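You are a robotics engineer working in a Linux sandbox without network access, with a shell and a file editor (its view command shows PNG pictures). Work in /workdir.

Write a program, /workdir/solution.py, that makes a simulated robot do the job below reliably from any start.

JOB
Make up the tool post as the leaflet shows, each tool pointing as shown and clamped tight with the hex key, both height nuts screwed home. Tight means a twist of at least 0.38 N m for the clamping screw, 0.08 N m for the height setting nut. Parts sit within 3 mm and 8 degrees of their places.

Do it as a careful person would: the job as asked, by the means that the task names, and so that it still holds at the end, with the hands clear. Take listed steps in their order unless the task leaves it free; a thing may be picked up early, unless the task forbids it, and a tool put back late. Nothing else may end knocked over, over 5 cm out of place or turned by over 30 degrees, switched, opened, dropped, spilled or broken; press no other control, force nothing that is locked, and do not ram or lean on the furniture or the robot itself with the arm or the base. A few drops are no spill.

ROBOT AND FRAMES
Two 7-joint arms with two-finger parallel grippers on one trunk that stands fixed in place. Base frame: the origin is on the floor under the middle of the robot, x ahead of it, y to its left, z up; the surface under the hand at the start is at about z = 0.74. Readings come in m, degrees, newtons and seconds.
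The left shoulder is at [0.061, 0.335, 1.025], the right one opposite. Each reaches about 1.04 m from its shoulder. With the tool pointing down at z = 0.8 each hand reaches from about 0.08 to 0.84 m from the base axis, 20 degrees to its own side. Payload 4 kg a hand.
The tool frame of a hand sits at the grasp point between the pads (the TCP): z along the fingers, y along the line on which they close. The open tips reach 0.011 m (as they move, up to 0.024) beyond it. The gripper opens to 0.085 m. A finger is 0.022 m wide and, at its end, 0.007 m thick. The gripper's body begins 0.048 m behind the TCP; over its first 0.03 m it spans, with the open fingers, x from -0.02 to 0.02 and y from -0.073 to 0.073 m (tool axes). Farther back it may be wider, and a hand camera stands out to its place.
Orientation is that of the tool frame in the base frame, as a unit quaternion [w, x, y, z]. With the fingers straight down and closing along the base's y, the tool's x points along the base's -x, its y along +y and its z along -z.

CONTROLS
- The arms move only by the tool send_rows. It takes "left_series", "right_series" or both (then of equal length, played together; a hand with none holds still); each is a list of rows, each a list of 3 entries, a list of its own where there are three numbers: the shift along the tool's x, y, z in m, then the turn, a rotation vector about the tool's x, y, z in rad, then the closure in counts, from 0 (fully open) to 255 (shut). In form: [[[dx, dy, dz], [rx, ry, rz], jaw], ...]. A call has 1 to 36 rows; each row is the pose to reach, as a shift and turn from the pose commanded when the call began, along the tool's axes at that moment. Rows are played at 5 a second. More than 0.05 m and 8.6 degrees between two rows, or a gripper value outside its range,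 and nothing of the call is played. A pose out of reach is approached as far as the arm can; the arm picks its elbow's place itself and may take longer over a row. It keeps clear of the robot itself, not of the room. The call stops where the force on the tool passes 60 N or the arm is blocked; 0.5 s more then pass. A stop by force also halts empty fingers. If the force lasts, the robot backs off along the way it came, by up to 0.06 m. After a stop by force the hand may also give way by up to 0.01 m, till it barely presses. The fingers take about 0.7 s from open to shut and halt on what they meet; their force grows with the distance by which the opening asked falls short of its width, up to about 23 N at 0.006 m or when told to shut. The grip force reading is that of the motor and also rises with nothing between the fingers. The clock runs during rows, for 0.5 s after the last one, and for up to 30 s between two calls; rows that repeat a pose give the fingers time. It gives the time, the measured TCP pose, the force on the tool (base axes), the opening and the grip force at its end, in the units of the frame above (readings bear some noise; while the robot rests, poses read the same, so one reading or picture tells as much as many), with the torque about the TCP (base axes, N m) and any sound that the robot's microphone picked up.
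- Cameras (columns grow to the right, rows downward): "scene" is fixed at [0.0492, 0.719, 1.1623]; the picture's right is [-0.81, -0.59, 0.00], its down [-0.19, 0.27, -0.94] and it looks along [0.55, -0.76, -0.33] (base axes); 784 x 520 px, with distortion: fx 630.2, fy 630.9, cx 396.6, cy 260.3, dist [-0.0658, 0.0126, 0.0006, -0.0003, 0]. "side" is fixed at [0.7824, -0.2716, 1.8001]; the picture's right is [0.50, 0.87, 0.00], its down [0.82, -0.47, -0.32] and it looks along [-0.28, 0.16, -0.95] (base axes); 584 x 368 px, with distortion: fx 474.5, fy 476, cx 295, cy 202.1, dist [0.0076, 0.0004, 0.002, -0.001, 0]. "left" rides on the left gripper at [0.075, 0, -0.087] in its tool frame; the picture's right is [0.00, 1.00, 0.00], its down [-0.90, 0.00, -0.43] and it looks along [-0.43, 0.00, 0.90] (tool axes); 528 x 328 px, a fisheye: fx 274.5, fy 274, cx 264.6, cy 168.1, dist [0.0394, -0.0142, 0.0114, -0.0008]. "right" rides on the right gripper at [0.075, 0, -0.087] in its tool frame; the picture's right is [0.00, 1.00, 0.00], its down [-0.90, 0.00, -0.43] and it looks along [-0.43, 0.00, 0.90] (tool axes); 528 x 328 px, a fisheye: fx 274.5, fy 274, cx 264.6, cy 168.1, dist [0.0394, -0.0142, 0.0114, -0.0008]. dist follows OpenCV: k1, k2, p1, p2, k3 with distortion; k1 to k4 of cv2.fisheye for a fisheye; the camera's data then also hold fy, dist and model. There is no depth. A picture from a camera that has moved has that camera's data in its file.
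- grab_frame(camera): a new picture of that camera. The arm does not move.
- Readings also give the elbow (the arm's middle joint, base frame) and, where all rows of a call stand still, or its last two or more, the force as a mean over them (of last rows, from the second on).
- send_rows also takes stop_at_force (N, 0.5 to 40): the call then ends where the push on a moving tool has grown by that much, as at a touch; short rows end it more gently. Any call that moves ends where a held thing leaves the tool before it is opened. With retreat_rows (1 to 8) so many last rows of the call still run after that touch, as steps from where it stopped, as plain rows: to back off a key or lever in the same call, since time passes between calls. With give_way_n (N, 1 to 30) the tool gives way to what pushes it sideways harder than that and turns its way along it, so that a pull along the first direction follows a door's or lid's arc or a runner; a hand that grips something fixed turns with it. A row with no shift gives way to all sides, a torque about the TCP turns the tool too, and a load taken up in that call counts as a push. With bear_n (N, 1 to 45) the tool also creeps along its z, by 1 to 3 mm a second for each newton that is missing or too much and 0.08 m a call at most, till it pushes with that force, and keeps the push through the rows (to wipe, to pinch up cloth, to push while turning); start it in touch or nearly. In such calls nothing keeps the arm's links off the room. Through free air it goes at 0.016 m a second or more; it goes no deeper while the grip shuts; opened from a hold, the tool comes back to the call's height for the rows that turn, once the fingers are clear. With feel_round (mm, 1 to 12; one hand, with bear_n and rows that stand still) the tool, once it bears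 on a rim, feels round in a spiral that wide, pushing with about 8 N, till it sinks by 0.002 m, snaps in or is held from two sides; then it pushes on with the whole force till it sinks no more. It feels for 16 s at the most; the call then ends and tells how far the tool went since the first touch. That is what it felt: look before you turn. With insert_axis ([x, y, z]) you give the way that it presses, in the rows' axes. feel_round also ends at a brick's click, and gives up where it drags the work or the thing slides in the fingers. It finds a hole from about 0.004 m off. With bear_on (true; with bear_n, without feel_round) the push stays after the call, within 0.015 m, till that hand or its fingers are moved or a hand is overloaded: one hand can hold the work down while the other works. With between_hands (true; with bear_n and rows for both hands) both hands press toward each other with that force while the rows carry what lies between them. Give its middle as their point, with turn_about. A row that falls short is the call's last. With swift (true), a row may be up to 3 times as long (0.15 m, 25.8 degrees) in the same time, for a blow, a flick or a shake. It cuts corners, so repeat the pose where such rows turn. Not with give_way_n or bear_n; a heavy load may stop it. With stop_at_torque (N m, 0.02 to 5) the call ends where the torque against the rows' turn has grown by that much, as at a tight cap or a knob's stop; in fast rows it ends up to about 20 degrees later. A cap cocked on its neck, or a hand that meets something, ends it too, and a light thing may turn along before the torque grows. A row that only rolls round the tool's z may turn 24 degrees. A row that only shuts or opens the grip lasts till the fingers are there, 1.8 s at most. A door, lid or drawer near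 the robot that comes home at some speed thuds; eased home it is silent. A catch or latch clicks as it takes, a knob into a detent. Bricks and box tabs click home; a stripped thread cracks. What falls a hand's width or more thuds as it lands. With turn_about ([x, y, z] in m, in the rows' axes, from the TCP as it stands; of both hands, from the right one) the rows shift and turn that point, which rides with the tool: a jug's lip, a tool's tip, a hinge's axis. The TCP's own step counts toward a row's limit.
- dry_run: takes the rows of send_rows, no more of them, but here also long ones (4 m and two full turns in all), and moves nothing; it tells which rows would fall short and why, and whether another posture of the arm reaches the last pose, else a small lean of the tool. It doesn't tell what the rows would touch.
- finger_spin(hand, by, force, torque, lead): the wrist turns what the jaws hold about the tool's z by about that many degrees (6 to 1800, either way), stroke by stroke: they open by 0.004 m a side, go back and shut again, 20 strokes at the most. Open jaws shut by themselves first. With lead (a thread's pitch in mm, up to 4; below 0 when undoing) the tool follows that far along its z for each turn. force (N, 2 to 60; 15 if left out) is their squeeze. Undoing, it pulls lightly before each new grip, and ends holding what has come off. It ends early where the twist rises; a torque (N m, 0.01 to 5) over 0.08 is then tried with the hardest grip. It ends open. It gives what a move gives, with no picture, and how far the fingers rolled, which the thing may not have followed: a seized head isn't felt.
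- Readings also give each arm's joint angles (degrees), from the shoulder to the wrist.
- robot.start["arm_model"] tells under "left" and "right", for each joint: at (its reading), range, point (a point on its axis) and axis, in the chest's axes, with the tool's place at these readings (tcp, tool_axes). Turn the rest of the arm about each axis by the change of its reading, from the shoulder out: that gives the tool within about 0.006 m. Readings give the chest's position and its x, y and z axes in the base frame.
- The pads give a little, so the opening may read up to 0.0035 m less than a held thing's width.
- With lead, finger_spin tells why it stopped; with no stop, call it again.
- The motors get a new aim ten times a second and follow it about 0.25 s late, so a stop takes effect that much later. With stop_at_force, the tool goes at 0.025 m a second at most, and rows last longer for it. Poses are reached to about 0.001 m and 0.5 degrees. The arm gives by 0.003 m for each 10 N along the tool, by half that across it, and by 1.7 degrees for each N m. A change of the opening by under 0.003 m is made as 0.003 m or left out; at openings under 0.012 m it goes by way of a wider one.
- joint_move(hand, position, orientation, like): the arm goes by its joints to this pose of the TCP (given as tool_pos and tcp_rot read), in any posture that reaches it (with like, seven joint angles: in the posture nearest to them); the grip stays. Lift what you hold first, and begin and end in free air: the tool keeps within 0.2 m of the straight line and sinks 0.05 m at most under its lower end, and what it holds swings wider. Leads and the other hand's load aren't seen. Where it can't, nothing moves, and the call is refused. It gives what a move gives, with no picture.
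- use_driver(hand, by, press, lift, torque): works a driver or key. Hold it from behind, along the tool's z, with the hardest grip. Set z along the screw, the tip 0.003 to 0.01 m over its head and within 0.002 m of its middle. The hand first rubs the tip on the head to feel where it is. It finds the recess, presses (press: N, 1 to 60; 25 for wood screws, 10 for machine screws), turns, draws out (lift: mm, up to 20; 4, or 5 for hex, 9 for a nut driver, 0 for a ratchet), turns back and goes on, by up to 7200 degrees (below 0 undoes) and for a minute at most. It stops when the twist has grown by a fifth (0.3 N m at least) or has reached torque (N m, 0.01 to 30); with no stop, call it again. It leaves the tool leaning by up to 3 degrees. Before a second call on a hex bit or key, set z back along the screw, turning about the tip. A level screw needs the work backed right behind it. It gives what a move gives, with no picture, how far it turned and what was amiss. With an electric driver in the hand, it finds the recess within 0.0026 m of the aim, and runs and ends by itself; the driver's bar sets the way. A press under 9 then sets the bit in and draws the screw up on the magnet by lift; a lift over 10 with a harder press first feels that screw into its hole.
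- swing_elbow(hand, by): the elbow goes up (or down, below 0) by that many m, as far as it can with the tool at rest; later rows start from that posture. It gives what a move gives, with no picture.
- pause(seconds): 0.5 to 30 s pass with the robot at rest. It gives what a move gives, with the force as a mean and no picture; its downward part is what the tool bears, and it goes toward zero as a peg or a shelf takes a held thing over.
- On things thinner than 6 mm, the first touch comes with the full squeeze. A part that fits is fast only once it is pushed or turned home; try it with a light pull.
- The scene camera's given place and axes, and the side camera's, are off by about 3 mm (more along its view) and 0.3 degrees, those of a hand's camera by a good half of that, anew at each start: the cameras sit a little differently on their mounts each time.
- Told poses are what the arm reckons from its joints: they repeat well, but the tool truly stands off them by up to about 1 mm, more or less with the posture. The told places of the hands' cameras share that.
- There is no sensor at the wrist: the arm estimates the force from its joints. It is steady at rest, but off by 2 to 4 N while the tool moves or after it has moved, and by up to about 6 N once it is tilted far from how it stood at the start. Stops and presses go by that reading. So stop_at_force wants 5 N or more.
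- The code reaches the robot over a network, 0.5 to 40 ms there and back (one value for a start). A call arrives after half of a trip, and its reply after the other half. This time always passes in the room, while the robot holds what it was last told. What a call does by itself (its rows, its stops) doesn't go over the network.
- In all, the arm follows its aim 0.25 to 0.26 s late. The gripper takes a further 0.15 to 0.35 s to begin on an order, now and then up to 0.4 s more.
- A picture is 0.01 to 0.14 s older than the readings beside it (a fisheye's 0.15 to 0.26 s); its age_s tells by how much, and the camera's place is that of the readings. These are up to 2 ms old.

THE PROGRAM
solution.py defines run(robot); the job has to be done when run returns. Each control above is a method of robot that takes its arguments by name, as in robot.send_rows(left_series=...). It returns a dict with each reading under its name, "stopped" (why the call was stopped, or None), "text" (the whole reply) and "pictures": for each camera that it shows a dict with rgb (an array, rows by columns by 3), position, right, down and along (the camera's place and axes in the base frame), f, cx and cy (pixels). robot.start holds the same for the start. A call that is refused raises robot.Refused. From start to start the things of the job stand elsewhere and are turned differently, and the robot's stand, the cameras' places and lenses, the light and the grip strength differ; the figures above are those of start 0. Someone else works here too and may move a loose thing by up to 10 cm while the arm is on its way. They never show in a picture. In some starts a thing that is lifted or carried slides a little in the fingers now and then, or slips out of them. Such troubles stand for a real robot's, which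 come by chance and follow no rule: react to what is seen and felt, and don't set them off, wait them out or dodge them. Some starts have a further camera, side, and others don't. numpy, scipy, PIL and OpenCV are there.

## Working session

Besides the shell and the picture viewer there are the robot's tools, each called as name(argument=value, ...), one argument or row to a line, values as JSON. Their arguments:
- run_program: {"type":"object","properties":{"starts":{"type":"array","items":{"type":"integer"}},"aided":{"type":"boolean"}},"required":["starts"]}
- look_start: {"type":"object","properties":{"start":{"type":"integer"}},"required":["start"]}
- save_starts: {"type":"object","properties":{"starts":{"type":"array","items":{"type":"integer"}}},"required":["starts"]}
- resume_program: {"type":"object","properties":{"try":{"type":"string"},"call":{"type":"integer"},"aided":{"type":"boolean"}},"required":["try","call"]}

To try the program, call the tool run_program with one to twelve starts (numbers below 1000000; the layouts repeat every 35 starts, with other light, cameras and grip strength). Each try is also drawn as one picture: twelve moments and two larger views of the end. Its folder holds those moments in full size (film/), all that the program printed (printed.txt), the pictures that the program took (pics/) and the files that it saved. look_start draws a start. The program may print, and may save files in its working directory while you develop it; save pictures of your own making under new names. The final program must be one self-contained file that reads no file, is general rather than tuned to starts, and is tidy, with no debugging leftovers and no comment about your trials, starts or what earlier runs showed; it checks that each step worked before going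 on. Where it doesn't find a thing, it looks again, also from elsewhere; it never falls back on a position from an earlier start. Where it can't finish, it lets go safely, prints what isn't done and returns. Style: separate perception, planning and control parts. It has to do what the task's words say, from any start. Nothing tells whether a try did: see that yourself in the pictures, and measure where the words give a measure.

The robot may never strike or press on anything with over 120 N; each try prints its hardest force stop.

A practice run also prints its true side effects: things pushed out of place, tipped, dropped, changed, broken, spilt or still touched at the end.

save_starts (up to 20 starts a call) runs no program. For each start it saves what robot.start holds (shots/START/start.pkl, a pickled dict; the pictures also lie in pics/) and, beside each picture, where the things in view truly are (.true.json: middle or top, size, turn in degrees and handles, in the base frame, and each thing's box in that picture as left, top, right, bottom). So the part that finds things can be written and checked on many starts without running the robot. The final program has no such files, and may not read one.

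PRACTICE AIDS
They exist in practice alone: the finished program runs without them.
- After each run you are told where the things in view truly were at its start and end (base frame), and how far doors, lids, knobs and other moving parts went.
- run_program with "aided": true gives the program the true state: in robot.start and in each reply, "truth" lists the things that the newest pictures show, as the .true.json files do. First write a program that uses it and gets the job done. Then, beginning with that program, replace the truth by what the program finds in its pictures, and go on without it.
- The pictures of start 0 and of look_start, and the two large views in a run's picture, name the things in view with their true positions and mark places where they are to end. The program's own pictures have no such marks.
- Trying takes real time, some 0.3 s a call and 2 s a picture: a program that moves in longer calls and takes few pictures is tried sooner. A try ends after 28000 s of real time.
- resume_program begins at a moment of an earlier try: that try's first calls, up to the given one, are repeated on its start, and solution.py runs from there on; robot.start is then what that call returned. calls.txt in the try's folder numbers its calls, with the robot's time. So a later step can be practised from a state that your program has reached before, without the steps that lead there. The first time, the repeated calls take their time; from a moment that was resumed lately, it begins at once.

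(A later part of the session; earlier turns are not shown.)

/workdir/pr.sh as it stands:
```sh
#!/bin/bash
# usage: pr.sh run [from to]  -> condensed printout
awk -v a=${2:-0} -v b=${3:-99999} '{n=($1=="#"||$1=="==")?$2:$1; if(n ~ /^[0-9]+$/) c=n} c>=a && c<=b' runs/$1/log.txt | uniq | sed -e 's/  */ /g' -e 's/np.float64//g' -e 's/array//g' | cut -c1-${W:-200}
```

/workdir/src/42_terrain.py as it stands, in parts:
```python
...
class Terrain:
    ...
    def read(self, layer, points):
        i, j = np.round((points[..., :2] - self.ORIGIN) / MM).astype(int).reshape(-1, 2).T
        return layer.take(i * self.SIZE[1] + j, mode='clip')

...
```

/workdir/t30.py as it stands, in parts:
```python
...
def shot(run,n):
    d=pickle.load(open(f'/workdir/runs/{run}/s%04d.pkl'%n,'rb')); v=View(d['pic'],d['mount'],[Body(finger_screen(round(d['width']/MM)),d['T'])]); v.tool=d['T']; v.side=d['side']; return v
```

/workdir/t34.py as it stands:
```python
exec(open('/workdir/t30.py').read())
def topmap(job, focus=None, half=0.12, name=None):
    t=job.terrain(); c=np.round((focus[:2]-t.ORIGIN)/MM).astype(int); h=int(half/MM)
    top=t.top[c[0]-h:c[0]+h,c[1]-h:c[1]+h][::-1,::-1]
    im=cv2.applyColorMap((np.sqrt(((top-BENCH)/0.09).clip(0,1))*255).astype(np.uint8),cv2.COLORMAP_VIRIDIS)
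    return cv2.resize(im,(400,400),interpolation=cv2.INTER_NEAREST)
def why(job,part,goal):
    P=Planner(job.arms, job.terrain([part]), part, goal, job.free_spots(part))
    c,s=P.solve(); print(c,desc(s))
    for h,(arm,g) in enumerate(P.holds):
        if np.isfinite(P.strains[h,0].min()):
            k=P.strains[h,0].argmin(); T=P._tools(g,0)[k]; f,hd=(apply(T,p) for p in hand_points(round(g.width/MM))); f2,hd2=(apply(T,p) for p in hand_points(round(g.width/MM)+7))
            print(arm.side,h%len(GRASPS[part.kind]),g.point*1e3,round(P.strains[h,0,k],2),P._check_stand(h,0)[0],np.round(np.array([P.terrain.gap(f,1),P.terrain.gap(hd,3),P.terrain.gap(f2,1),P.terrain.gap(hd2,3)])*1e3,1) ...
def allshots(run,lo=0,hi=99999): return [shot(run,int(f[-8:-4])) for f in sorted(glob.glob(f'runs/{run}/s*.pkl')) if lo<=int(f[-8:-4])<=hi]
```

```bash
cd /workdir && ./pr.sh 041_start2 505 720 | grep -v -E 'wrench|ease' | W=220 cut -c1-220 | head -120
```

```text
 508 inspect key [ 0.02 -0.13 -0.08] 0.82 TRUE [0.03 0.03 0. ] yaw -87.0 3 tilt 0 90.0 
 508 plan key 6.59 pick r g25 tilt0 | pass l g0 tilt65 @[ 0.56 -0. 0.97] | place l g0 tilt0
 514 hover [ 0.38 0.34 -0.03] 0.87 TRUE [-0.41 -0.35 0.03] yaw -87.0 3 tilt 0 90.0 
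 516 took 7.2 6.9 27.1 
 518 gauge [-0.6 1.16 -0.32] [-0.34 -0.28 0.69] 0.77 TRUE [-0.5 -0.93 -0.74] yaw -88.0 2 tilt 0 89.7 
 518 plan key 6.58 pass l g0 tilt65 @[ 0.56 -0. 0.97] | place l g0 tilt0
 527 gauge [-0.94 -2.14 1.1 ] [0.17 0.39 0.06] 0.76 TRUE [ 0.69 -2.27 -1.88] yaw 179.0 -93 tilt 25 87.0 
 531 took 6.0 6.0 [-2.6 1.3 1.2] [ 1.2 -0.4 -1.3] 
 534 gauge [-0.08 0.07 -0.02] [-0.57 -0. 0.36] 0.65 TRUE [ 0.63 -2.44 -1.42] yaw 178.0 -93 tilt 26 87.3 
 534 plan key 0.05 place l g0 tilt0
 539 block [-0.66 0.13 0. ] 0.78 
 539 gauge [ 0.27 -0.88 0.3 ] [-0.14 0.32 -0.01] 0.5 TRUE [ 0.65 0.29 -0.76] yaw 60.0 19 tilt 91 89.3 
 # 541 1606.6 use_driver ['turned: 0.0', 'stopped: the bit has found no recess'] [-1.5 -0.9 -0.9]
 541 driven [-2.28 2.84 -2.2 ] 6.8 [-1.5 -0.9 -0.9] 6.0 
tighten the far left screw: the key did not get into the screw
== 542 tighten the far left screw 1 t 1608.3 wall 1327 cpu 106
 542 plan key 0.04 place l g0 tilt0
 545 block [ 0.05 -0.16 0. ] 0.77 
 545 gauge [0.06 0.14 0.04] [0.33 0.03 0.01] 0.51 TRUE [ 0.49 -0.11 -0.52] yaw 60.0 45 tilt 90 89.1 
 # 547 1624.7 use_driver ['turned: 4.0', 'stopped: the grip bears no more twist'] [ 0.9 -1.2 -0.3]
 547 driven [-1.35 0.19 3.02] -32.5 [ 0.9 -1.2 -0.3] 6.3 
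 551 key grip 6.0 [ 1.6 -2.8 -0.6] 
 574 standing [ 0.67 -1.97 0.49] [ 0.45 -4.62 -3.37] 0.64 TRUE [ 0.46 -0.46 -2.59] yaw 11.0 -25 tilt 90 85.4 
 578 key grip 6.0 [ 1.2 -3.2 -0.9] 
== 582 tighten the near left screw 0 t 1673.6 wall 1381 cpu 108
 582 plan key 0.01 place l g0 tilt0
 585 block [-0.17 -0.44 0. ] 0.74 
 585 gauge [ 0.14 -0.05 0.22] [-0.54 0.25 -0.3 ] 0.6 TRUE [0.87 0.54 1. ] yaw 61.0 21 tilt 91 89.4 
 # 587 1741.5 use_driver ['turned: 0.0', 'stopped: the bit has found no recess'] [-0.4 -0.7 -1.5]
 587 driven [-1.47 0.3 3.67] 16.4 [-0.4 -0.7 -1.5] 6.0 
tighten the near left screw: the key did not get into the screw
== 588 tighten the near left screw 1 t 1743.2 wall 1446 cpu 108
 588 plan key 0.01 place l g0 tilt0
 591 block [0.11 0. 0. ] 0.77 
 591 gauge [-0. 0.18 -0.12] [ 0.16 -0.19 -0.33] 0.56 TRUE [ 1.06 -0.46 0.9 ] yaw 46.0 -51 tilt 91 90.1 
 # 593 1811.9 use_driver ['turned: 0.0', 'stopped: the bit has found no recess'] [ 0.7 -1.7 -1.5]
 593 driven [ 2.8 -2.11 -1.33] -127.0 [ 0.7 -1.7 -1.5] 6.0 
tighten the near left screw: the key did not get into the screw
== 594 tighten the near left screw 2 t 1813.7 wall 1508 cpu 109
 594 plan key 6.54 pass r g25 tilt25 @[ 0.56 -0. 0.97] | place r g25 tilt0
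 601 slid? 0.61 0.8 
 601 gauge [-2.1 0.68 -1.8 ] [-0.24 -2.81 0.15] 0.8 TRUE [ 0.23 -0.03 -0.49] yaw -178.0 -90 tilt 26 87.7 
 605 took 7.2 6.9 [ 3. -1.5 1.9] [-2.8 0.8 0.4] 
 608 gauge [-0.22 0.32 -0.06] [-0.04 0.07 0.12] 0.68 TRUE [ 0.46 1.29 -0.44] yaw -179.0 -90 tilt 26 87.7 
 608 plan key 0.01 place r g25 tilt0
 614 gauge [-0.12 0.28 -0.14] [-0.15 -0.25 0.03] 0.77 TRUE [-1.03 0.36 0.45] yaw -87.0 3 tilt 1 89.6 
 628 inspect key [-0.77 1.08 -0.01] 0.77 TRUE [-0.25 -0.01 0.01] yaw -87.0 2 tilt 0 90.0 
 628 plan key 6.55 pick r g25 tilt0 | pass l g0 tilt65 @[ 0.56 -0. 0.97] | place l g0 tilt0
 634 hover [ 0.48 0.14 -0.02] 0.88 TRUE [-0.8 -0.21 0.05] yaw -87.0 3 tilt 0 90.1 
 636 took 7.2 6.9 27.0 
 638 gauge [-0.26 1.1 -0.15] [-0.3 -0.14 0.54] 0.78 TRUE [-0.68 -0.33 -0.36] yaw -88.0 2 tilt 0 89.9 
 638 plan key 6.54 pass l g0 tilt65 @[ 0.56 -0. 0.97] | place l g0 tilt0
 647 gauge [-0.28 -1.72 0.52] [-0.04 0.29 -0.1 ] 0.77 TRUE [-0.09 -1.07 -1.05] yaw 179.0 -93 tilt 25 86.8 
 651 took 6.0 6.0 [-4. 2. 0.] [ 1.9 -0.9 -1.4] 
 654 gauge [0.04 0.22 0.07] [-0.08 0.04 0.37] 0.66 TRUE [-0.01 -1.21 -1.53] yaw 179.0 -93 tilt 26 87.1 
 654 plan key 0.01 place l g0 tilt0
 659 block [ 0.11 -0.12 0. ] 0.76 
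 659 gauge [ 0.05 -1.05 0.13] [-0.35 0.2 -0.27] 0.48 TRUE [ 1.06 0.11 -0.84] yaw 45.0 -22 tilt 90 89.8 
 # 661 1991.3 use_driver ['turned: 0.0', 'stopped: the bit has found no recess'] [-0.4 -1.3 0.4]
 661 driven [ 5.22 2.61 -1.67] -130.7 [-0.4 -1.3 0.4] 6.0 
tighten the near left screw: the key did not get into the screw
== 662 tighten the near left screw 3 t 1993.0 wall 1624 cpu 114
 662 plan key 0.01 place l g0 tilt0
 665 block [-0.12 0.15 0. ] 0.75 
 665 gauge [ 0. 0.03 -0.01] [ 0.21 -0.01 0.18] 0.48 TRUE [ 1. 0. -0.65] yaw 45.0 -4 tilt 90 89.9 
 # 667 2062.2 use_driver ['turned: 0.0', 'stopped: the bit has found no recess'] [ 0.3 -2.4 -0.7]
 667 driven [ 3.55 -0.9 -1.47] -125.1 [ 0.3 -2.4 -0.7] 6.0 
tighten the near left screw: the key did not get into the screw
== 668 tighten the near left screw 4 t 2063.9 wall 1677 cpu 114
 668 plan key 6.54 pass r g25 tilt25 @[ 0.56 -0. 0.97] | place r g25 tilt0
 675 gauge [-1.95 0.56 0.61] [-0.22 0.15 -0.55] 0.84 TRUE [-1.6 -0.07 -1.6 ] yaw 179.0 -93 tilt 25 86.0 
 679 took 7.2 6.9 [ 2. -0.5 2.3] [-2.2 0. -0.6] 
 682 gauge [-0.84 0.57 -0.39] [-0.14 -0.3 0.13] 0.74 TRUE [-0.73 0.61 -2.08] yaw 179.0 -93 tilt 25 85.7 
 682 plan key 0.01 place r g25 tilt0
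 688 gauge [0.3 0.28 0.15] [-0.14 0.17 -0.03] 0.75 TRUE [-0.37 -1.37 -0.75] yaw -87.0 3 tilt 1 90.1 
 702 inspect key [-0.49 -0.34 -0.02] 0.81 TRUE [-0.5 -0.62 0.02] yaw -87.0 2 tilt 0 90.0 
```

```bash
cd /workdir && for r in 041_start2 041_start3 041_start5 041_start6 041_start7 041_start1; do echo "--- $r"; ./pr.sh $r | grep -B1 -A1 'use_driver' | grep -v '^--' | sed -e 's/use_driver//' -e "s/stopped: //" | cut -c1-130; done
```

```text
--- 041_start2
 539 gauge [ 0.27 -0.88 0.3 ] [-0.14 0.32 -0.01] 0.5 TRUE [ 0.65 0.29 -0.76] yaw 60.0 19 tilt 91 89.3 
 # 541 1606.6  ['turned: 0.0', 'the bit has found no recess'] [-1.5 -0.9 -0.9]
 541 driven [-2.28 2.84 -2.2 ] 6.8 [-1.5 -0.9 -0.9] 6.0 
 545 gauge [0.06 0.14 0.04] [0.33 0.03 0.01] 0.51 TRUE [ 0.49 -0.11 -0.52] yaw 60.0 45 tilt 90 89.1 
 # 547 1624.7  ['turned: 4.0', 'the grip bears no more twist'] [ 0.9 -1.2 -0.3]
 547 driven [-1.35 0.19 3.02] -32.5 [ 0.9 -1.2 -0.3] 6.3 
 585 gauge [ 0.14 -0.05 0.22] [-0.54 0.25 -0.3 ] 0.6 TRUE [0.87 0.54 1. ] yaw 61.0 21 tilt 91 89.4 
 # 587 1741.5  ['turned: 0.0', 'the bit has found no recess'] [-0.4 -0.7 -1.5]
 587 driven [-1.47 0.3 3.67] 16.4 [-0.4 -0.7 -1.5] 6.0 
 591 gauge [-0. 0.18 -0.12] [ 0.16 -0.19 -0.33] 0.56 TRUE [ 1.06 -0.46 0.9 ] yaw 46.0 -51 tilt 91 90.1 
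 # 593 1811.9  ['turned: 0.0', 'the bit has found no recess'] [ 0.7 -1.7 -1.5]
 593 driven [ 2.8 -2.11 -1.33] -127.0 [ 0.7 -1.7 -1.5] 6.0 
 659 gauge [ 0.05 -1.05 0.13] [-0.35 0.2 -0.27] 0.48 TRUE [ 1.06 0.11 -0.84] yaw 45.0 -22 tilt 90 89.8 
 # 661 1991.3  ['turned: 0.0', 'the bit has found no recess'] [-0.4 -1.3 0.4]
 661 driven [ 5.22 2.61 -1.67] -130.7 [-0.4 -1.3 0.4] 6.0 
 665 gauge [ 0. 0.03 -0.01] [ 0.21 -0.01 0.18] 0.48 TRUE [ 1. 0. -0.65] yaw 45.0 -4 tilt 90 89.9 
 # 667 2062.2  ['turned: 0.0', 'the bit has found no recess'] [ 0.3 -2.4 -0.7]
 667 driven [ 3.55 -0.9 -1.47] -125.1 [ 0.3 -2.4 -0.7] 6.0 
 781 gauge [ 0.14 -1.16 0.04] [-0.01 0.01 -0.02] 0.5 TRUE [ 0.98 0.36 -0.95] yaw 45.0 -58 tilt 90 90.2 
 # 783 2243.1  ['turned: 5.0', 'the grip bears no more twist'] [ 0.5 -1. -2. ]
 783 driven [-1.08 -1.51 3.19] -28.8 [ 0.5 -1. -2. ] 6.3 
 878 gauge [ 0.09 -0.1 -0.08] [ 0.28 -0.09 -2.69] 0.35 TRUE [ 0.52 -0.99 0.38] yaw 105.0 -159 tilt 90 90.0 
 # 880 2457.3  ['turned: 0.0', 'the bit has found no recess'] [2.7 1.2 0.6]
 880 driven [ 0.93 -4.3 -2.53] 14.6 [2.7 1.2 0.6] 6.0 
 884 gauge [-0.08 -1.73 -0.14] [-0.36 -0.14 2.67] 0.4 TRUE [ 2.41 0.18 -0.17] yaw 105.0 -116 tilt 90 90.3 
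 # 886 2527.9  ['turned: 0.0', 'the bit has found no recess'] [2.3 0.4 2. ]
 886 driven [-1.06 -6.38 -1.86] 11.9 [2.3 0.4 2. ] 6.0 
 945 gauge [ 0.3 -0.27 0.37] [ 1.27 0.41 -2.41] 0.31 TRUE [-0.7 -0.46 0.64] yaw 105.0 -178 tilt 90 89.8 
 # 947 2681.0  ['turned: 0.0', 'the bit has found no recess'] [ 1. -0.2 2.2]
 947 driven [-0.42 -2.74 -0.97] 16.3 [ 1. -0.2 2.2] 6.0 
 951 gauge [-0.2 -0.12 -0.16] [-0.05 -0.23 0.27] 0.36 TRUE [-0.46 0.2 0.16] yaw 105.0 -160 tilt 90 90.0 
 # 953 2752.0  ['turned: 0.0', 'the bit has found no recess'] [ 1.6 -0.2 0.8]
 953 driven [-0.55 -3.14 -1.08] 18.2 [ 1.6 -0.2 0.8] 6.0 
 1065 gauge [ 0.19 -0.37 0.34] [ 0.58 0.38 -2.24] 0.37 TRUE [ 0.36 -0.6 1.09] yaw 105.0 163 tilt 90 89.5 
 # 1067 2965.8  ['turned: 0.0', 'the bit has found no recess'] [ 1.3 -0.3 2. ]
 1067 driven [-1.62 -2.37 -0.31] 16.1 [ 1.3 -0.3 2. ] 6.0 
--- 041_start3
 853 gauge [ 0.05 0.33 -0.06] [ 0.07 -0.04 0.11] 0.5 TRUE [0.1 0.84 0.46] yaw 60.0 95 tilt 90 89.8 
 # 855 2181.2  ['turned: 5.0', 'the grip bears no more twist'] [-2. 2.2 1.8]
 855 driven [0.84 0.75 4.56] -54.9 [-2. 2.2 1.8] 6.1 
 894 gauge [0.12 0.42 0.19] [0.02 0.2 0.58] 0.55 TRUE [-0.12 0.54 -0.37] yaw 60.0 -35 tilt 90 90.0 
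 # 896 2255.2  ['turned: 4.0', 'the grip bears no more twist'] [-1.8 -1. 2.7]
 896 driven [0.21 0.38 3.71] -32.1 [-1.8 -1. 2.7] 6.5 
 934 gauge [0.15 0.27 0.2 ] [0.31 0.2 0.87] 0.64 TRUE [0.31 0.29 0.89] yaw 44.0 117 tilt 90 89.8 
 # 936 2329.2  ['turned: 5.0', 'the grip bears no more twist'] [-2. 2.3 1.1]
 936 driven [-0.12 1.24 4.42] -17.0 [-2. 2.3 1.1] 6.1 
 974 gauge [-0.06 0.34 -0.11] [-0.13 -0.17 0.89] 0.64 TRUE [-0.48 0.45 1.16] yaw 45.0 -117 tilt 89 90.3 
 # 976 2402.5  ['turned: 5.0', 'the grip bears no more twist'] [-0.2 0.5 0.7]
 976 driven [-0.29 -0.53 4.27] -30.7 [-0.2 0.5 0.7] 6.5 
--- 041_start5
 692 gauge [ 0.04 -0.17 -0.01] [-0.61 0.03 -0.4 ] 0.49 TRUE [0.01 1.29 0.24] yaw 60.0 -4 tilt 90 89.8 
 # 694 1910.8  ['turned: 0.0', 'the bit has found no recess'] [-0.4 2.1 -0.6]
 694 driven [-0.36 -0.18 -1.88] -5.5 [-0.4 2.1 -0.6] 5.9 
 698 gauge [-0.02 -0.51 -0.03] [ 0.18 -0.04 0.24] 0.48 TRUE [ 0.24 0.31 -0.76] yaw 60.0 -40 tilt 90 90.1 
 # 700 1930.6  ['turned: 5.0', 'the grip bears no more twist'] [-1.8 0.7 -1.2]
 700 driven [-0.6 -0.64 3.11] -13.8 [-1.8 0.7 -1.2] 6.5 
 736 gauge [0.07 0.13 0.08] [-0.52 0.07 -0.69] 0.52 TRUE [0.98 1.09 0.64] yaw 46.0 -28 tilt 90 89.8 
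 # 738 2047.0  ['turned: 0.0', 'the bit has found no recess'] [-1.3 1.9 -2.1]
 738 driven [ 0.79 4.4 -0.82] -141.2 [-1.3 1.9 -2.1] 5.9 
 742 gauge [0.04 0.05 0.1 ] [0.06 0.12 0.3 ] 0.47 TRUE [0.65 0.6 0.46] yaw 45.0 -12 tilt 90 89.8 
 # 744 2067.3  ['turned: 5.0', 'the grip bears no more twist'] [-1.3 1.6 2. ]
 744 driven [-0.56 -1.4 4.21] 8.3 [-1.3 1.6 2. ] 6.5 
 776 gauge [-0.13 -0.01 -0.06] [-0.05 -0.04 -0.35] 0.52 TRUE [0.66 0.36 0.86] yaw 45.0 -40 tilt 91 90.0 
 # 778 2177.5  ['turned: 0.0', 'the bit has found no recess'] [-1.4 1. 0.9]
 778 driven [-4.47 8.38 -1.32] 10.3 [-1.4 1. 0.9] 5.9 
 782 gauge [0.19 0.05 0.16] [0.49 0.12 0.58] 0.51 TRUE [0.24 0.68 1.05] yaw 45.0 109 tilt 90 89.8 
 # 784 2251.6  ['turned: 57.0', 'the driver slides in the grip'] [-2. 1.9 1.1]
 784 driven [-3.51 -0.78 3.28] 67.5 [-2. 1.9 1.1] 7.9 
 802 gauge [ 1.19 -0.59 -1.15] [ 0.79 1.32 -0.28] 0.26 TRUE [ 24.05 -11.94 -8.15] yaw 82.0 168 tilt 110 90.4 
 # 804 2305.4  ['turned: 0.0', 'the bit has slid off the head'] [-0.7 3. -2.4]
 804 driven [-6.86 8.38 3.73] -14.4 [-0.7 3. -2.4] 7.9 
--- 041_start6
 698 gauge [-0.04 -1.21 -0.08] [ 0.26 -0.09 -0.35] 0.65 TRUE [-0.04 -1.01 -0.87] yaw 45.0 -119 tilt 90 90.4 
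 # 700 2044.9  ['turned: 0.0', 'the bit has found no recess'] [-0.3 -1. -0.4]
 700 driven [-1.45 0.23 3.68] 12.9 [-0.3 -1. -0.4] 6.0 
 704 gauge [0.06 0.95 0.07] [-0.05 0.11 -1.32] 0.58 TRUE [ 0.33 -0.9 -1.7 ] yaw 47.0 -77 tilt 91 90.4 
 # 706 2065.2  ['turned: 5.0', 'the grip bears no more twist'] [-1.7 -2.8 1.1]
 706 driven [-0.64 -0.2 3.9 ] -33.6 [-1.7 -2.8 1.1] 6.5 
 740 gauge [ 0.11 -1.04 0.07] [-0.11 0.04 -0.02] 0.65 TRUE [ 0.89 -0.68 0.56] yaw 46.0 -94 tilt 90 90.1 
 # 742 2134.6  ['turned: 5.0', 'the grip bears no more twist'] [-1.5 -2.4 0.2]
 742 driven [ 0.09 -0.77 4.75] -14.7 [-1.5 -2.4 0.2] 6.0 
 837 gauge [ 0.15 -0.02 0.23] [0.38 0.28 0.53] 0.53 TRUE [ 0.1 -1.02 -0.15] yaw 91.0 147 tilt 90 89.6 
 # 839 2349.3  ['turned: 0.0', 'the bit has found no recess'] [-0.8 -0.3 -1.4]
 839 driven [ 2.69 -0.19 -1.84] 4.0 [-0.8 -0.3 -1.4] 6.0 
 843 gauge [ 0.01 -0.45 -0.06] [-0.58 -0.1 -0.1 ] 0.46 TRUE [ 0.09 -0.04 0.02] yaw 90.0 -71 tilt 90 90.1 
 # 845 2365.8  ['turned: 5.0', 'the grip bears no more twist'] [-1. 0.6 0.7]
 845 driven [-0.04 1.1 4.16] -38.6 [-1. 0.6 0.7] 6.5 
 883 gauge [0.05 0.44 0.1 ] [0.06 0.11 0.08] 0.5 TRUE [ 0.13 -0.73 1.03] yaw 105.0 78 tilt 91 89.8 
 # 885 2437.4  ['turned: 5.0', 'the grip bears no more twist'] [-1.5 0. -0.6]
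 885 driven [-0.92 0.44 4.54] -23.9 [-1.5 0. -0.6] 6.0 
--- 041_start7
 545 gauge [ 0.12 -0.44 0.11] [-0.8 0.14 -0.26] 0.58 TRUE [-0.49 -1.02 -0.13] yaw 105.0 34 tilt 90 89.8 
 # 547 1638.7  ['turned: 5.0', 'the grip bears no more twist'] [-1.3 0.7 2.7]
 547 driven [-1.42 0.87 5.45] 44.4 [-1.3 0.7 2.7] 6.4 
 583 gauge [0.03 0.41 0.19] [-0.06 0.25 0.48] 0.46 TRUE [-0.94 -0.77 -1.14] yaw 105.0 88 tilt 90 89.4 
 # 585 1711.7  ['turned: 4.0', 'the grip bears no more twist'] [0.1 0. 3.5]
 585 driven [-1.24 0.08 2.62] -8.6 [0.1 0. 3.5] 6.0 
 630 gauge [0.15 0.08 0.52] [-0.4 0.68 0.25] 0.37 TRUE [-0.75 -1.04 -0.54] yaw 90.0 68 tilt 90 89.0 
 # 632 1792.3  ['turned: 5.0', 'the grip bears no more twist'] [-2.2 -1.1 2.9]
 632 driven [0. 0.79 3.84] -23.9 [-2.2 -1.1 2.9] 6.0 
 670 gauge [0.1 0.25 0.25] [ 0.26 0.26 -0.08] 0.44 TRUE [-0.39 -1.4 -0.13] yaw 90.0 135 tilt 90 89.8 
 # 672 1866.3  ['turned: 5.0', 'the grip bears no more twist'] [ 0.2 -1.1 2.7]
 672 driven [ 0.53 -0.22 4.46] -25.0 [ 0.2 -1.1 2.7] 6.4 
--- 041_start1
```

```bash
cd /workdir && grep -n "use_driver" runs/041_start2/calls.txt | head -5; head -5 runs/041_start2/calls.txt; cat src/12_shapes.py
```

```text
541:541 1606.6 s use_driver
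547:547 1624.7 s use_driver
587:587 1741.5 s use_driver
593:593 1811.9 s use_driver
661:661 1991.3 s use_driver
1 4.3 s send_rows
2 5.5 s send_rows
3 9.7 s send_rows
4 10.8 s send_rows
5 13.4 s send_rows
BOTH = (1, -1)
BLOCK_TOP, HOLDER_HEIGHT, BOARD_TOP = 76, 37.5, 9

# The block: x runs along the tools, the dovetails are at +y and -y, z = 0 is the bench.
BLOCK = Shape('block', [
    prism([(a * x, b * y) for a in BOTH for b in BOTH for x, y in ((60, 80), (55, 85))], 0, 14),
    box(-37.7, 37.7, -69.8, 69.8, 14, 30), box(-41.9, 41.9, -41.9, 41.9, 30, BLOCK_TOP), hexagon(14.8, BLOCK_TOP, 83),
    *[prism([(-16.4, s * 41.9), (16.4, s * 41.9), (22.5, s * 50.9), (-22.5, s * 50.9)], 30, BLOCK_TOP) for s in BOTH]],
    [*[Round(15, 56, BLOCK_TOP, 0, s * 21) for s in BOTH],
     *[box(-8.3, 8.3, s * 30, s * 50.9, 45.7, 62.3) for s in BOTH]], step=3, skin_step=4)

# The holder: the groove is at -x, the slot for the tool at +x.
STUD_X, HOLE_X, HOLE_Y, SLOT_FLOOR = -4, 8.5, 26, 8.7
HOLDER = Shape('holder', [
    box(-8.4, 0, -42, 42, 0, HOLDER_HEIGHT), box(0, 17.5, -42, 42, 0, SLOT_FLOOR),
    box(0, 17.5, -42, 42, 23.7, HOLDER_HEIGHT), Round(7.3, HOLDER_HEIGHT, 55, STUD_X),
    *[prism([(-17.5, s * 17.6), (-8.4, s * 23.5), (-8.4, s * 42), (-17.5, s * 42)], 0, HOLDER_HEIGHT) for s in BOTH]],
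    [Round(8.5, 30, HOLDER_HEIGHT, HOLE_X, s * HOLE_Y) for s in BOTH], step=2)

# The tool: its point is at +x, with the gold insert on top.
TOOL = Shape('tool', [box(-54, 43.7, -5.9, 5.9, 0, 12), prism([(43.7, -5.9), (43.7, 5.9), (52.5, 0)], 0, 12),
                      prism([(43.7, -4.9), (43.7, 4.9), (54, 0)], 12, 13)], step=2, middle=(0, 0, 6))
TOOL_ENDS = Shape('ends', TOOL.solids, [box(-51.5, 36, -9, 9, -3, 16)], step=1.2, middle=(0, 0, 6))    # outside its holder
INSERT = np.array([(45.5, -2, 13), (45.5, 0, 13), (45.5, 2, 13), (47.5, 0, 13), (49.5, 0, 13)]) * MM
PLUNGER = Shape('plunger', [box(-9.9, 9.9, -7.9, 7.9, 0, 15.9)])
PLUNGER_FACE = np.array([(-9.9, y, z) for y in (-3, 0, 3) for z in (5, 8, 11)]) * MM
SPINDLE = Shape('spindle', [Round(13.9, 0.4, 28), Round(21.4, 28, 31.6), hexagon(13.9, 31.6, 43.7)])
SCREW = Shape('screw', [Round(7, 0.3, 20), Round(12.7, 20, 28)], [Round(6.6, 24, 28)], step=1.2)
NUT = Shape('nut', [Round(29.5, 0, 4), Round(15.3, 4, 19.2), Round(21.8, 19.2, 31)], [Round(9.4, 0, 31)])


def hex_bar(*stations):
    """Pieces of a hexagonal bar that lies in the x-z plane, through stations (x, z, its direction there)."""
    rings = [[(x - r * math.sin(math.radians(a)), y, z + r * math.cos(math.radians(a))) for r, y in polygon(6, 6.9)]
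             for x, z, a in stations]
    return [Solid(a + b) for a, b in zip(rings, rings[1:])]


# The hex key: the long arm runs up z from its tip, the short arm along +x.
KEY = Shape('key', hex_bar((0, 0, 90), (0, 82.3, 90), (1.3, 87, 60), (4.7, 90.4, 30), (9.4, 91.7, 0), (32.7, 91.7, 0)),
            step=2, skin_step=2.5, middle=(0, 0, 55))
REST = Shape('rest', [box(-65, 65, -35, 35, 0, 8), *[box(x - 4, x + 4, -30, 30, 8, 16) for x in (-42.3, 42.3)]],
             step=3, skin_step=4)

SOCKETS = ((-50, 24, 39, 15), (5, 16.5, 31, 8.4), (55, 16.5, 31, 8.4))    # y, diameter, top, bore
SOCKET_X, SOCKET_FLOOR = -25, 11


def board_shape(side):
    cradles = [box(x - 4, x + 4, side * (20 + y0), side * (20 + y1), z0, z1) for x in (30, 90)
               for y0, y1, z0, z1 in ((-11.3, 11.3, BOARD_TOP, 16), (-11.3, -6.5, 16, 19.5), (6.5, 11.3, 16, 19.5))]
    return Shape('board', [box(-115, 115, -85, 85, 0, BOARD_TOP), *cradles,
                           *[Round(d, BOARD_TOP, top, SOCKET_X, side * y) for y, d, top, _ in SOCKETS]],
                 [Round(bore, BOARD_TOP, top, SOCKET_X, side * y) for y, _, top, bore in SOCKETS], step=3, skin_step=4)


BOARDS = {side: board_shape(side) for side in BOTH}
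SLABS = (REST, *BOARDS.values())

# The leaflet stands on its lower edge and leans back, towards +x.
LEAFLET_UP = rot(Y, 32) @ Z
LEAFLET = Shape('leaflet', [Solid([up * LEAFLET_UP + y * Y + back * X
                                   for up in (0, 305) for y in (-215, 215) for back in (0, 1.5)])], step=6, skin_step=8,
                middle=(0, 0, 0))
LEAFLET_STAND = Shape('stand', [Solid([(x, y, z) for y in (-170, 170) for x, z in ((5, 0), (170, 0), (90, 130))])],
                      step=20, skin_step=8)


def tip_reach(width):
    """How far the finger tips stand beyond the TCP at an opening (both in millimetres)."""
    return math.sqrt(57.5 ** 2 - (width / 2 - 5.5) ** 2) - 33


def pad_solids(width):
    tip = tip_reach(width)
    return [box(-11, 11, s * width / 2, s * (width / 2 + 7), tip - 37.5, tip) for s in BOTH]


@functools.cache
def hand_shape(width):
    """The gripper, its camera and the wrist in the tool frame, at an opening in whole millimetres."""
    h, tip = width / 2, tip_reach(width)
    backs = [box(-8, 8, s * (h + 7), s * (h + 13), tip - 37.5, tip - 6) for s in BOTH]
    links = [Solid([(a * x, s * y, z) for a in BOTH for x, y, z in (
        (15, h, tip - 36), (15, h + 15, tip - 34), (15, h + 36, tip - 39), (19, 69 + h / 7, -62),
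        (20, 69 + h / 7, -92), (20, 6, -62), (20, 6, -92))]) for s in BOTH]
    return Shape('hand', [*pad_solids(width), *backs, *links, box(-20, 20, -40, 40, -104, -46), Round(80, -150, -102),
                          box(-58, -30, -22, 22, -121, -82), box(36, 97, -16, 16, -126, -82),
                          box(30, 82, -48, 48, -175, -142), Round(96, -350, -150)], step=50, skin_step=10)


@functools.cache
def finger_screen(width):
    """The fingers, a little enlarged, as they stand in their camera's way."""
    h, tip = width / 2, tip_reach(width)
    return Shape('fingers', [solid for s in BOTH for solid in (
        box(-12, 12, s * (h + 0.3), s * (h + 15), tip - 38, tip + 1),
        Solid([(a * x, s * y, z) for a in BOTH for x, y, z in (
            (16, h - 1, tip - 34), (16, h + 16, tip - 31), (17, h + 39, tip - 37), (21, 78, -62), (21, 5, -62))]))],
        step=50, skin_step=50)
```

```bash
cd /workdir && cat t30.py; cat > t41.py <<'E'
exec(open('/workdir/t34.py').read())
ims=[]
for run,n in [('041_start2',539),('041_start2',585),('041_start2',591),('041_start2',878),('041_start2',951),('041_start3',853),('041_start5',692),('041_start5',776)]:
    v=shot(run,n); im=v.rgb[:,:,::-1]; c=im[120:240,205:325]; ims.append(cv2.resize((255*(c/255.)**0.7).astype(np.uint8),(400,400),interpolation=cv2.INTER_CUBIC))
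cv2.imwrite('v/a.png',np.vstack([np.hstack(ims[:4]),np.hstack(ims[4:])]))
E
python3 t41.py
```

```text
exec(open('/workdir/dev.py').read())
true_things=truth
exec(open('/workdir/devhooks.py').read())
def shot(run,n):
    d=pickle.load(open(f'/workdir/runs/{run}/s%04d.pkl'%n,'rb')); v=View(d['pic'],d['mount'],[Body(finger_screen(round(d['width']/MM)),d['T'])]); v.tool=d['T']; v.side=d['side']; return v
```

View /workdir/v/a.png

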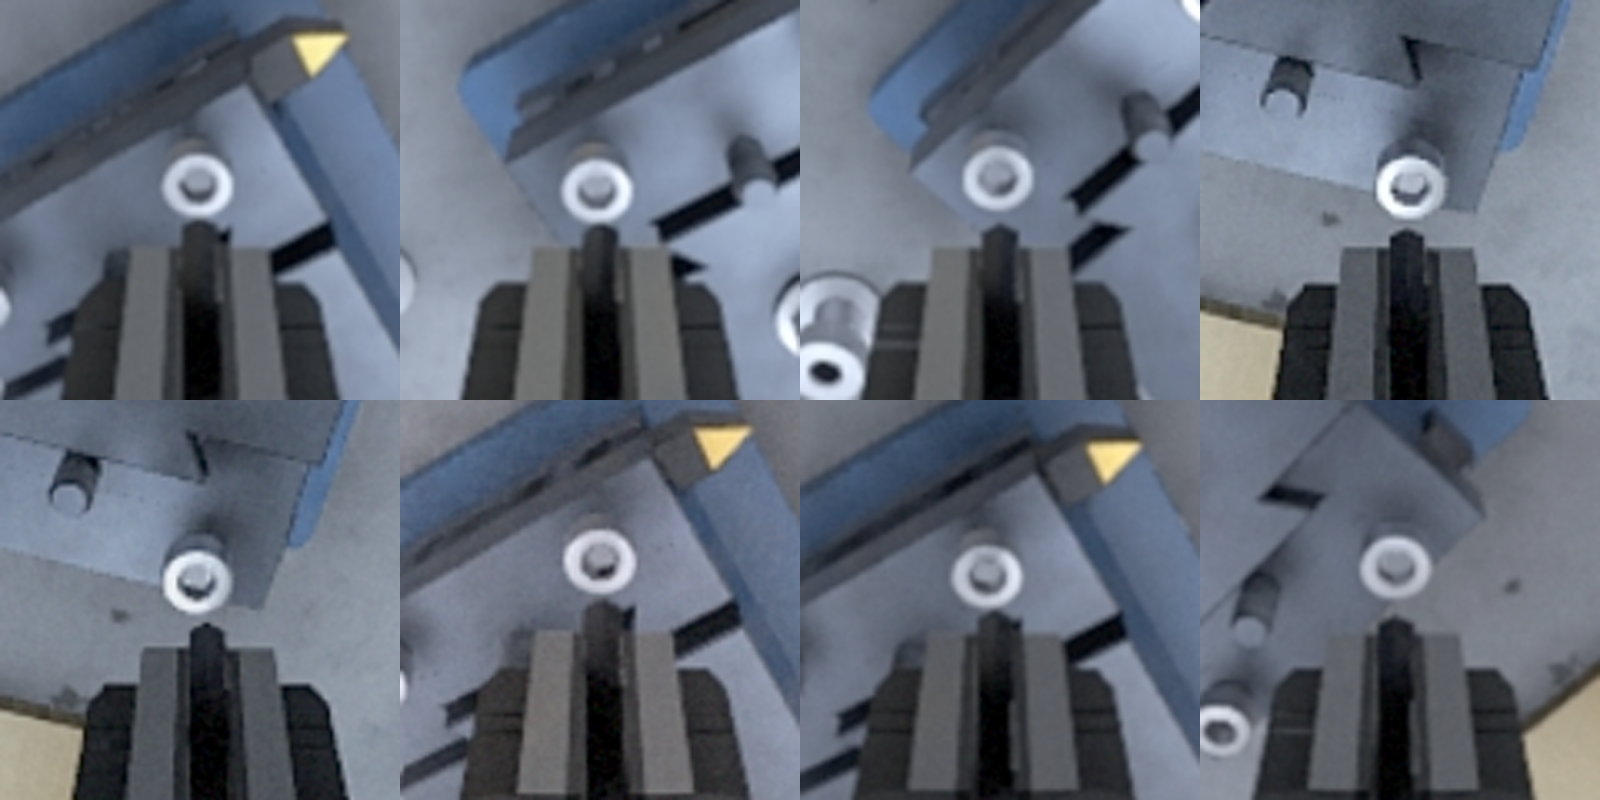

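```bash
cd /workdir && cat src/20_view.py src/10_solids.py
```

```text
# ======================================================================================================
# Perception
# ======================================================================================================

class Body:
    """A shape at a pose."""

    def __init__(self, shape, T):
        self.shape, self.T = shape, T

    @property
    def middle(self):
        return apply(self.T, self.shape.middle)

    def depth(self, points):
        return self.shape.depth(apply(inverse(self.T), points))

    def hides(self, points, eye):
        back = inverse(self.T)
        return self.shape.hides(apply(back, points), apply(back, eye))


class View:
    """One picture with its camera. `mount` corrects the told pose of the camera, in the camera's own frame."""

    def __init__(self, picture, mount=np.eye(4), screens=()):
        self.rgb = np.asarray(picture['rgb'])
        self.size = np.array(self.rgb.shape[1::-1])
        self.told = pose(picture['position'], frame(picture['along'], picture['down']))
        self.T = self.told @ mount
        self.focal = np.array([picture['f'], picture.get('fy', picture['f'])], float)
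        self.centre = np.array([picture['cx'], picture['cy']], float)
        self.dist = np.array(picture.get('dist', np.zeros(5)), float)
        self.fisheye = picture.get('model') == 'fisheye'
        self.screens = list(screens)
        self.fresh = np.ones(self.rgb.shape[:2], np.float32)     # 0 where an edge belongs to something known
        self.smooth = cv2.GaussianBlur(self.rgb.astype(np.float32), (0, 0), 0.7)
        grain = np.linalg.norm(np.diff(self.smooth, axis=1), axis=2) / np.sqrt(self.smooth[:, 1:].mean(2) + 20)
        self.faint = max(2.0 * float(np.median(grain)), 0.2)     # the contrast at which an edge counts half

    @property
    def eye(self):
        return self.T[:3, 3]

    def project(self, points):
        c = (np.asarray(points, float) - self.eye) @ self.T[:3, :3]
        k = self.dist
        if self.fisheye:
            r = np.hypot(c[..., 0], c[..., 1]) + 1e-12
            t = np.minimum(np.arctan2(r, c[..., 2]), 1.5)
            t2 = t * t
            xy = c[..., :2] * (t * (1 + t2 * (k[0] + t2 * (k[1] + t2 * (k[2] + t2 * k[3])))) / r)[..., None]
        else:
            depth = np.maximum(c[..., 2], 1e-3)
            x, y = np.clip(c[..., 0] / depth, -1.3, 1.3), np.clip(c[..., 1] / depth, -1.3, 1.3)
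            r2 = x * x + y * y
            g = 1 + r2 * (k[0] + r2 * (k[1] + r2 * k[4]))
            xy = np.stack([x * g + 2 * k[2] * x * y + k[3] * (r2 + 2 * x * x),
                           y * g + k[2] * (r2 + 2 * y * y) + 2 * k[3] * x * y], -1)
        return xy * self.focal + self.centre

    def linearise(self, points):
        """Pixels of the points, and their change with a move of the points (... x 2 x 3)."""
        pixels = self.project(points)
        moved = self.project(np.asarray(points)[..., None, :] + 1e-5 * np.eye(3))
        return pixels, np.swapaxes(moved - pixels[..., None, :], -1, -2) / 1e-5

    def contains(self, pixels, margin=4):
        return ((pixels > margin) & (pixels < self.size - 1 - margin)).all(-1)

    def tint(self):
        """Brightness and warmth of each pixel, as logarithms, with the grey bench at zero."""
        logs = np.log(self.smooth + 5)
        tint = np.dstack([logs.mean(2), logs[..., 0] - logs[..., 2]])
        upper = tint[:int(0.65 * len(tint)):3, ::3].reshape(-1, 2)
        upper = upper[upper[:, 0] > np.median(upper[:, 0]) - 0.6]
        return tint - np.median(upper[abs(upper[:, 1] - np.percentile(upper[:, 1], 30)) < 0.12], 0).astype(np.float32)

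    def sample(self, image, pixels):
        p = np.asarray(pixels, np.float32)
        return cv2.remap(image, p[..., 0], p[..., 1], cv2.INTER_LINEAR, borderMode=cv2.BORDER_REPLICATE)

    def discount(self, bodies, areas=()):
        """Mark known bodies (of a flat slab the edges alone) and areas, given by their corners, as telling nothing new."""
        self.fresh[:] = 1
        rims = [(corners, True) for corners in areas]
        for body in bodies:
            slab = body.shape in SLABS
            if slab:
                corners = apply(body.T, body.shape.solids[0].corners)
                rims += [(corners[face], False) for face in ([0, 2, 6, 4], [1, 3, 7, 5])]
            if body.shape is not REST and self.contains(self.project(body.middle), -150):
                for solid in body.shape.solids[slab:]:
                    outline = cv2.convexHull(self.project(apply(body.T, solid.corners)).astype(np.float32), returnPoints=False)
                    rims.append((apply(body.T, solid.corners[outline[:, 0]]), True))
        for corners, filled in rims:
            rim = np.linspace(corners, np.roll(corners, -1, 0), 40, axis=1).reshape(-1, 3)
            pixels = [np.round(self.project(rim) * 16).astype(np.int32)]
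            cv2.polylines(self.fresh, pixels, True, 0, 4, shift=4)
            if filled:
                cv2.fillPoly(self.fresh, pixels, 0, shift=4)

    def hidden(self, points, others=()):
        """Which points the hand or other things hide."""
        hidden = np.zeros(len(points), bool)
        if len(points):
            rays = unit(points - self.eye)
            for body in [*self.screens, *others]:
                to_body = body.middle - self.eye
                near = ~hidden & (np.linalg.norm(np.cross(rays, to_body), axis=1) < body.shape.radius)
                if near.any():
                    hidden[near] = body.hides(points[near], self.eye)
        return hidden


class Trace:
    """The visible edges of a body in one view, and the picture's edges found across each of their points."""

    def __init__(self, body, view, reach, others=()):
        points, tangents = body.shape.edges(apply(inverse(body.T), view.eye))
        points, tangents = apply(body.T, points), tangents @ body.T[:3, :3].T
        pixels, slopes = view.linearise(points)
        along = np.einsum('nij,nj->ni', slopes, tangents)
        length = np.linalg.norm(along, axis=1) * body.shape.step
        keep = view.contains(pixels) & (length > 0.2 * body.shape.step * np.linalg.norm(slopes[:, 0], axis=1))
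        keep[keep] = ~view.hidden(points[keep], others)
        self.points, self.pixels, self.length = points[keep], pixels[keep], length[keep]
        along = unit(along[keep])
        self.normals = np.c_[-along[:, 1], along[:, 0]]
        self.slopes = np.einsum('ni,nij->nj', self.normals, slopes[keep])
        self.offsets, self.strengths = np.zeros((2, len(self.points), 3))
        if len(self.points):
            self._search(view, along, reach)

    def _search(self, view, along, reach):
        steps = np.arange(-math.ceil(reach) - 1.5, math.ceil(reach) + 2, 0.5)
        line = self.pixels[:, None] + steps[:, None] * self.normals[:, None]
        before, at, after = (view.sample(view.smooth, line + k * along[:, None]) for k in (-1.2, 0, 1.2))
        profile = (before + at + after) / 3
        across = np.linalg.norm(profile[:, 2:] - profile[:, :-2], axis=2)
        lengthwise = np.linalg.norm(after - before, axis=2)[:, 1:-1] / 2.4
        contrast = (across - lengthwise) / np.sqrt(profile[:, 1:-1].mean(2) + 20)
        a, b, c = across[:, :-2], across[:, 1:-1], across[:, 2:]
        peaks = np.where((b >= a) & (b > c), contrast[:, 1:-1].clip(0), 0)
        places = steps[2:-2] + 0.25 * (a - c) / np.minimum(a - 2 * b + c, -1e-6)
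        best = np.argsort(-peaks, axis=1)[:, :3]
        strength = np.take_along_axis(peaks, best, 1)
        self.offsets = np.take_along_axis(places, best, 1).clip(-50, 50)
        self.strengths = strength ** 2 / (strength ** 2 + view.faint ** 2)

    def pull(self, moved, sigma):
        """For points that have moved so far across their edges: where the picture wants each, and how firmly."""
        share = self.strengths * np.exp(-0.5 * ((self.offsets - moved[:, None]) / sigma) ** 2)
        total = share.sum(1)
        return (share * self.offsets).sum(1) / (total + 1e-9), total / (total + 0.25) * np.minimum(self.length, 3) / 3

    def match(self, sigma=0.7):
        """How well each point sits on an edge of the picture, from 0 to 1."""
        return (self.strengths * np.exp(-0.5 * (self.offsets / sigma) ** 2)).max(1)


class Freedom:
    """Up to six unknowns of a fit: a shift and a turn along the axes of the frame `where`, with their spreads."""

    def __init__(self, where, shift_mm, turn_degrees):
        self.where = where
        self.spread = np.r_[np.broadcast_to(shift_mm, 3) * MM, np.radians(np.broadcast_to(turn_degrees, 3))] + 1e-7
        self.value = np.zeros(6)

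    @property
    def local(self):
        return pose(self.value[:3], spin(self.value[3:]))

    def motion(self, where=None):
        where = self.where if where is None else where
        return where @ self.local @ inverse(where)

    def slopes(self, trace, where):
        arm = trace.points - apply(where, self.value[:3])
        return np.c_[trace.slopes @ where[:3, :3], np.cross(arm, trace.slopes) @ where[:3, :3]]


class Link:
    """A body seen in a view, with the freedoms that move the body and those that move the camera on its mount."""

    def __init__(self, body, view, body_moves=(), camera_moves=(), others=()):
        self.body, self.view, self.others = body, view, others
        self.body_moves, self.camera_moves = body_moves, camera_moves
        self.body_start, self.view_start = body.T, view.T

    def update(self):
        self.body.T, self.view.T = self.body_start, self.view_start
        for freedom in self.body_moves:
            self.body.T = freedom.motion() @ self.body.T
        for freedom in self.camera_moves:
            self.view.T = freedom.motion(self.frame_of(freedom)) @ self.view.T

    def frame_of(self, freedom):
        return self.view_start if freedom.where is None else freedom.where


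EDGE_NOISE = 0.6    # pixels


def adjust(links, reaches=(5, 3, 2, 1.5)):
    """Move bodies and cameras until the edges of the shapes lie on those in the pictures. Gives the covariance."""
    freedoms = list({id(f): f for link in links for f in [*link.body_moves, *link.camera_moves]}.values())
    column = {id(f): slice(6 * i, 6 * i + 6) for i, f in enumerate(freedoms)}
    spread = np.concatenate([f.spread for f in freedoms])
    for reach in reaches:
        traces, rows = [], []
        for link in links:
            trace = Trace(link.body, link.view, reach, link.others)
            J = np.zeros((len(trace.points), len(spread)))
            for f in link.body_moves:
                J[:, column[id(f)]] += f.slopes(trace, f.where)
            for f in link.camera_moves:
                J[:, column[id(f)]] -= f.slopes(trace, link.frame_of(f))
            traces.append(trace)
            rows.append(J * spread)
        start = np.concatenate([f.value for f in freedoms]) / spread
        step = np.zeros(len(spread))
        for sigma in np.geomspace(reach * 0.6, max(reach * 0.3, 0.6), 5):
            H, g = np.eye(len(spread)), -start
            for trace, J in zip(traces, rows):
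                target, weight = trace.pull(J @ step, sigma)
                weighted = J.T * weight / max(sigma, EDGE_NOISE) ** 2
                H, g = H + weighted @ J, g + weighted @ target
            step = np.linalg.solve(H, g)
        for f in freedoms:
            f.value = f.value + (step * spread)[column[id(f)]]
        for link in links:
            link.update()
    return np.linalg.inv(H) * np.outer(spread, spread)


# ======================================================================================================
# Shapes
# ======================================================================================================

class Solid:
    """A convex piece, given by its corners in millimetres."""

    def __init__(self, corners):
        self.corners = np.array(corners, float) * MM
        self.hull = ConvexHull(self.corners)
        _, first = np.unique(np.round(self.hull.equations, 5) + 0.0, axis=0, return_index=True)
        self.planes = self.hull.equations[first]

    def depth(self, points):
        """Signed distance, positive outside (a lower bound near the corners)."""
        return (points @ self.planes[:, :3].T + self.planes[:, 3]).max(-1)

    def edges(self, step):
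        """Points on the edges, with their tangents."""
        points, tangents = [], []
        for i, corners in enumerate(self.hull.simplices):
            for k, j in enumerate(self.hull.neighbors[i]):
                if j > i and self.hull.equations[i, :3] @ self.hull.equations[j, :3] < 0.999:
                    a, b = self.corners[np.delete(corners, k)]
                    n = max(1, round(np.linalg.norm(b - a) / step))
                    points.append(a + np.outer((np.arange(n) + 0.5) / n, b - a))
                    tangents.append(np.tile(unit(b - a), (n, 1)))
        return np.vstack(points), np.vstack(tangents)

    def skin(self, step):
        """Points spread over the surface."""
        points = []
        for a, b, c in self.corners[self.hull.simplices]:
            n = math.ceil(max(np.linalg.norm(b - a), np.linalg.norm(c - a), np.linalg.norm(c - b)) / step * 1.5)
            i, j = np.nonzero(np.add.outer(np.arange(n + 1), np.arange(n + 1)) <= n)
            points.append(a + np.outer(i / n, b - a) + np.outer(j / n, c - a))
        return np.vstack([self.corners, thin(np.vstack(points), step)])


class Round(Solid):
    """An upright cylinder."""

    def __init__(self, diameter, z0, z1, x=0.0, y=0.0):
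        super().__init__([(*p, z) for p in polygon(16, diameter, x, y) for z in (z0, z1)])
        self.middle, self.radius, self.ends = np.array([x, y, 0]) * MM, diameter / 2 * MM, (z0 * MM, z1 * MM)

    def depth(self, points):
        radial = np.linalg.norm(points[..., :2] - self.middle[:2], axis=-1) - self.radius
        return np.maximum(radial, np.maximum(self.ends[0] - points[..., 2], points[..., 2] - self.ends[1]))

    def edges(self, step):
        n = max(12, round(2 * math.pi * self.radius / step))
        out = np.array([level(360 * k / n) for k in range(n)])
        return (np.vstack([self.middle + out * self.radius + z * Z for z in self.ends]),
                np.tile(np.cross(Z, out), (2, 1)))

    def outline(self, eye, step):
        """Points on the two lines where the wall turns away from the eye."""
        to_eye = (eye - self.middle)[:2]
        reach = np.linalg.norm(to_eye)
        if reach < 1.5 * self.radius:
            return np.zeros((0, 3))
        n = max(1, round((self.ends[1] - self.ends[0]) / step))
        heights = self.ends[0] + (np.arange(n) + 0.5) / n * (self.ends[1] - self.ends[0])
        a = math.atan2(to_eye[1], to_eye[0]) + np.array([[-1], [1]]) * math.acos(self.radius / reach)
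        return self.middle + np.stack(np.broadcast_arrays(self.radius * np.cos(a), self.radius * np.sin(a), heights),
                                      -1).reshape(-1, 3)


def thin(points, step):
    return points[np.unique(np.floor(points / step + 0.37).astype(int), axis=0, return_index=True)[1]]


def polygon(n, diameter, x=0.0, y=0.0):
    return [(x + diameter / 2 * math.cos(2 * math.pi * k / n), y + diameter / 2 * math.sin(2 * math.pi * k / n))
            for k in range(n)]


def prism(outline, z0, z1):
    return Solid([(x, y, z) for x, y in outline for z in (z0, z1)])


def box(x0, x1, y0, y1, z0, z1):
    return Solid(list(itertools.product((x0, x1), (y0, y1), (z0, z1))))


def hexagon(across_flats, z0, z1):
    return prism(polygon(6, across_flats / math.cos(math.pi / 6)), z0, z1)


class Shape:
    """A thing made of convex pieces, less some holes, with the edges that a camera may see of it."""

    def __init__(self, name, solids, holes=(), step=1.5, skin_step=3.0, middle=None):
        self.name, self.solids, self.holes, self.step = name, solids, holes, step * MM
        self.planes = np.zeros((len(solids), max(len(s.planes) for s in solids), 4))
        for i, s in enumerate(solids):
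            self.planes[i] = np.resize(s.planes, self.planes.shape[1:])
        self.corners = np.vstack([s.corners for s in solids])
        self.middle = (self.corners.min(0) + self.corners.max(0)) / 2 if middle is None else np.array(middle) * MM
        self.radius = np.linalg.norm(self.corners - self.middle, axis=1).max()
        points, tangents = (np.vstack(v) for v in zip(*[s.edges(self.step) for s in [*solids, *holes]]))
        keep = np.flatnonzero(self._creased(points, tangents))
        keep = keep[np.unique(np.round(points[keep] / (0.6 * self.step)), axis=0, return_index=True)[1]]
        self.edge_points, self.edge_tangents = points[keep], tangents[keep]
        skin = np.vstack([s.skin(skin_step * MM) for s in solids])
        self.skin = skin[self.depth(skin) > -0.4 * MM]
        self.bulk = np.vstack([self.skin, *[(s.corners + 3 * s.corners.mean(0)) / 4 for s in solids]])

    def _creased(self, points, tangents):
        """Which points lie on a real edge, and not on the seam between two pieces."""
        u = unit(np.cross(tangents, [0.31, 0.53, 0.79]))
        a = np.linspace(0, 2 * math.pi, 24, endpoint=False)[:, None, None]
        ring = points + 0.3 * MM * (np.cos(a) * u + np.sin(a) * np.cross(tangents, u))
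        filled = self.depth(ring) < 0
        for hole in self.holes:
            filled &= hole.depth(ring) > 0
        share = filled.mean(0)
        return (share > 0.05) & (share < 0.95) & (abs(share - 0.5) > 0.07)

    def depth(self, points):
        return np.min([s.depth(points) for s in self.solids], 0)

    def hides(self, points, eye):
        """Which points this shape hides from the eye (all in the shape's frame)."""
        normals, offsets = self.planes[..., :3].astype(np.float32), self.planes[..., 3:].astype(np.float32)
        points = (points + 0.4 * MM * unit(eye - points)).astype(np.float32)
        slope = normals @ (eye.astype(np.float32) - points).T
        slope[slope == 0] = 1e-12
        t = -(normals @ points.T + offsets) / slope
        enter = (t * (slope < 0)).max(1).clip(0)
        leave = np.where(slope > 0, t, np.float32(1)).min(1).clip(None, 1)
        return (enter < leave).any(0)

    def edges(self, eye):
        """The edge points and their tangents that the eye sees (all in the shape's frame)."""
        walls = [s.outline(eye, self.step) for s in self.solids if isinstance(s, Round)]
        points = np.vstack([self.edge_points, *walls])
        tangents = np.vstack([self.edge_tangents, np.tile(Z, (len(points) - len(self.edge_points), 1))])
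        seen = ~self.hides(points, eye)
        return points[seen], tangents[seen]
```

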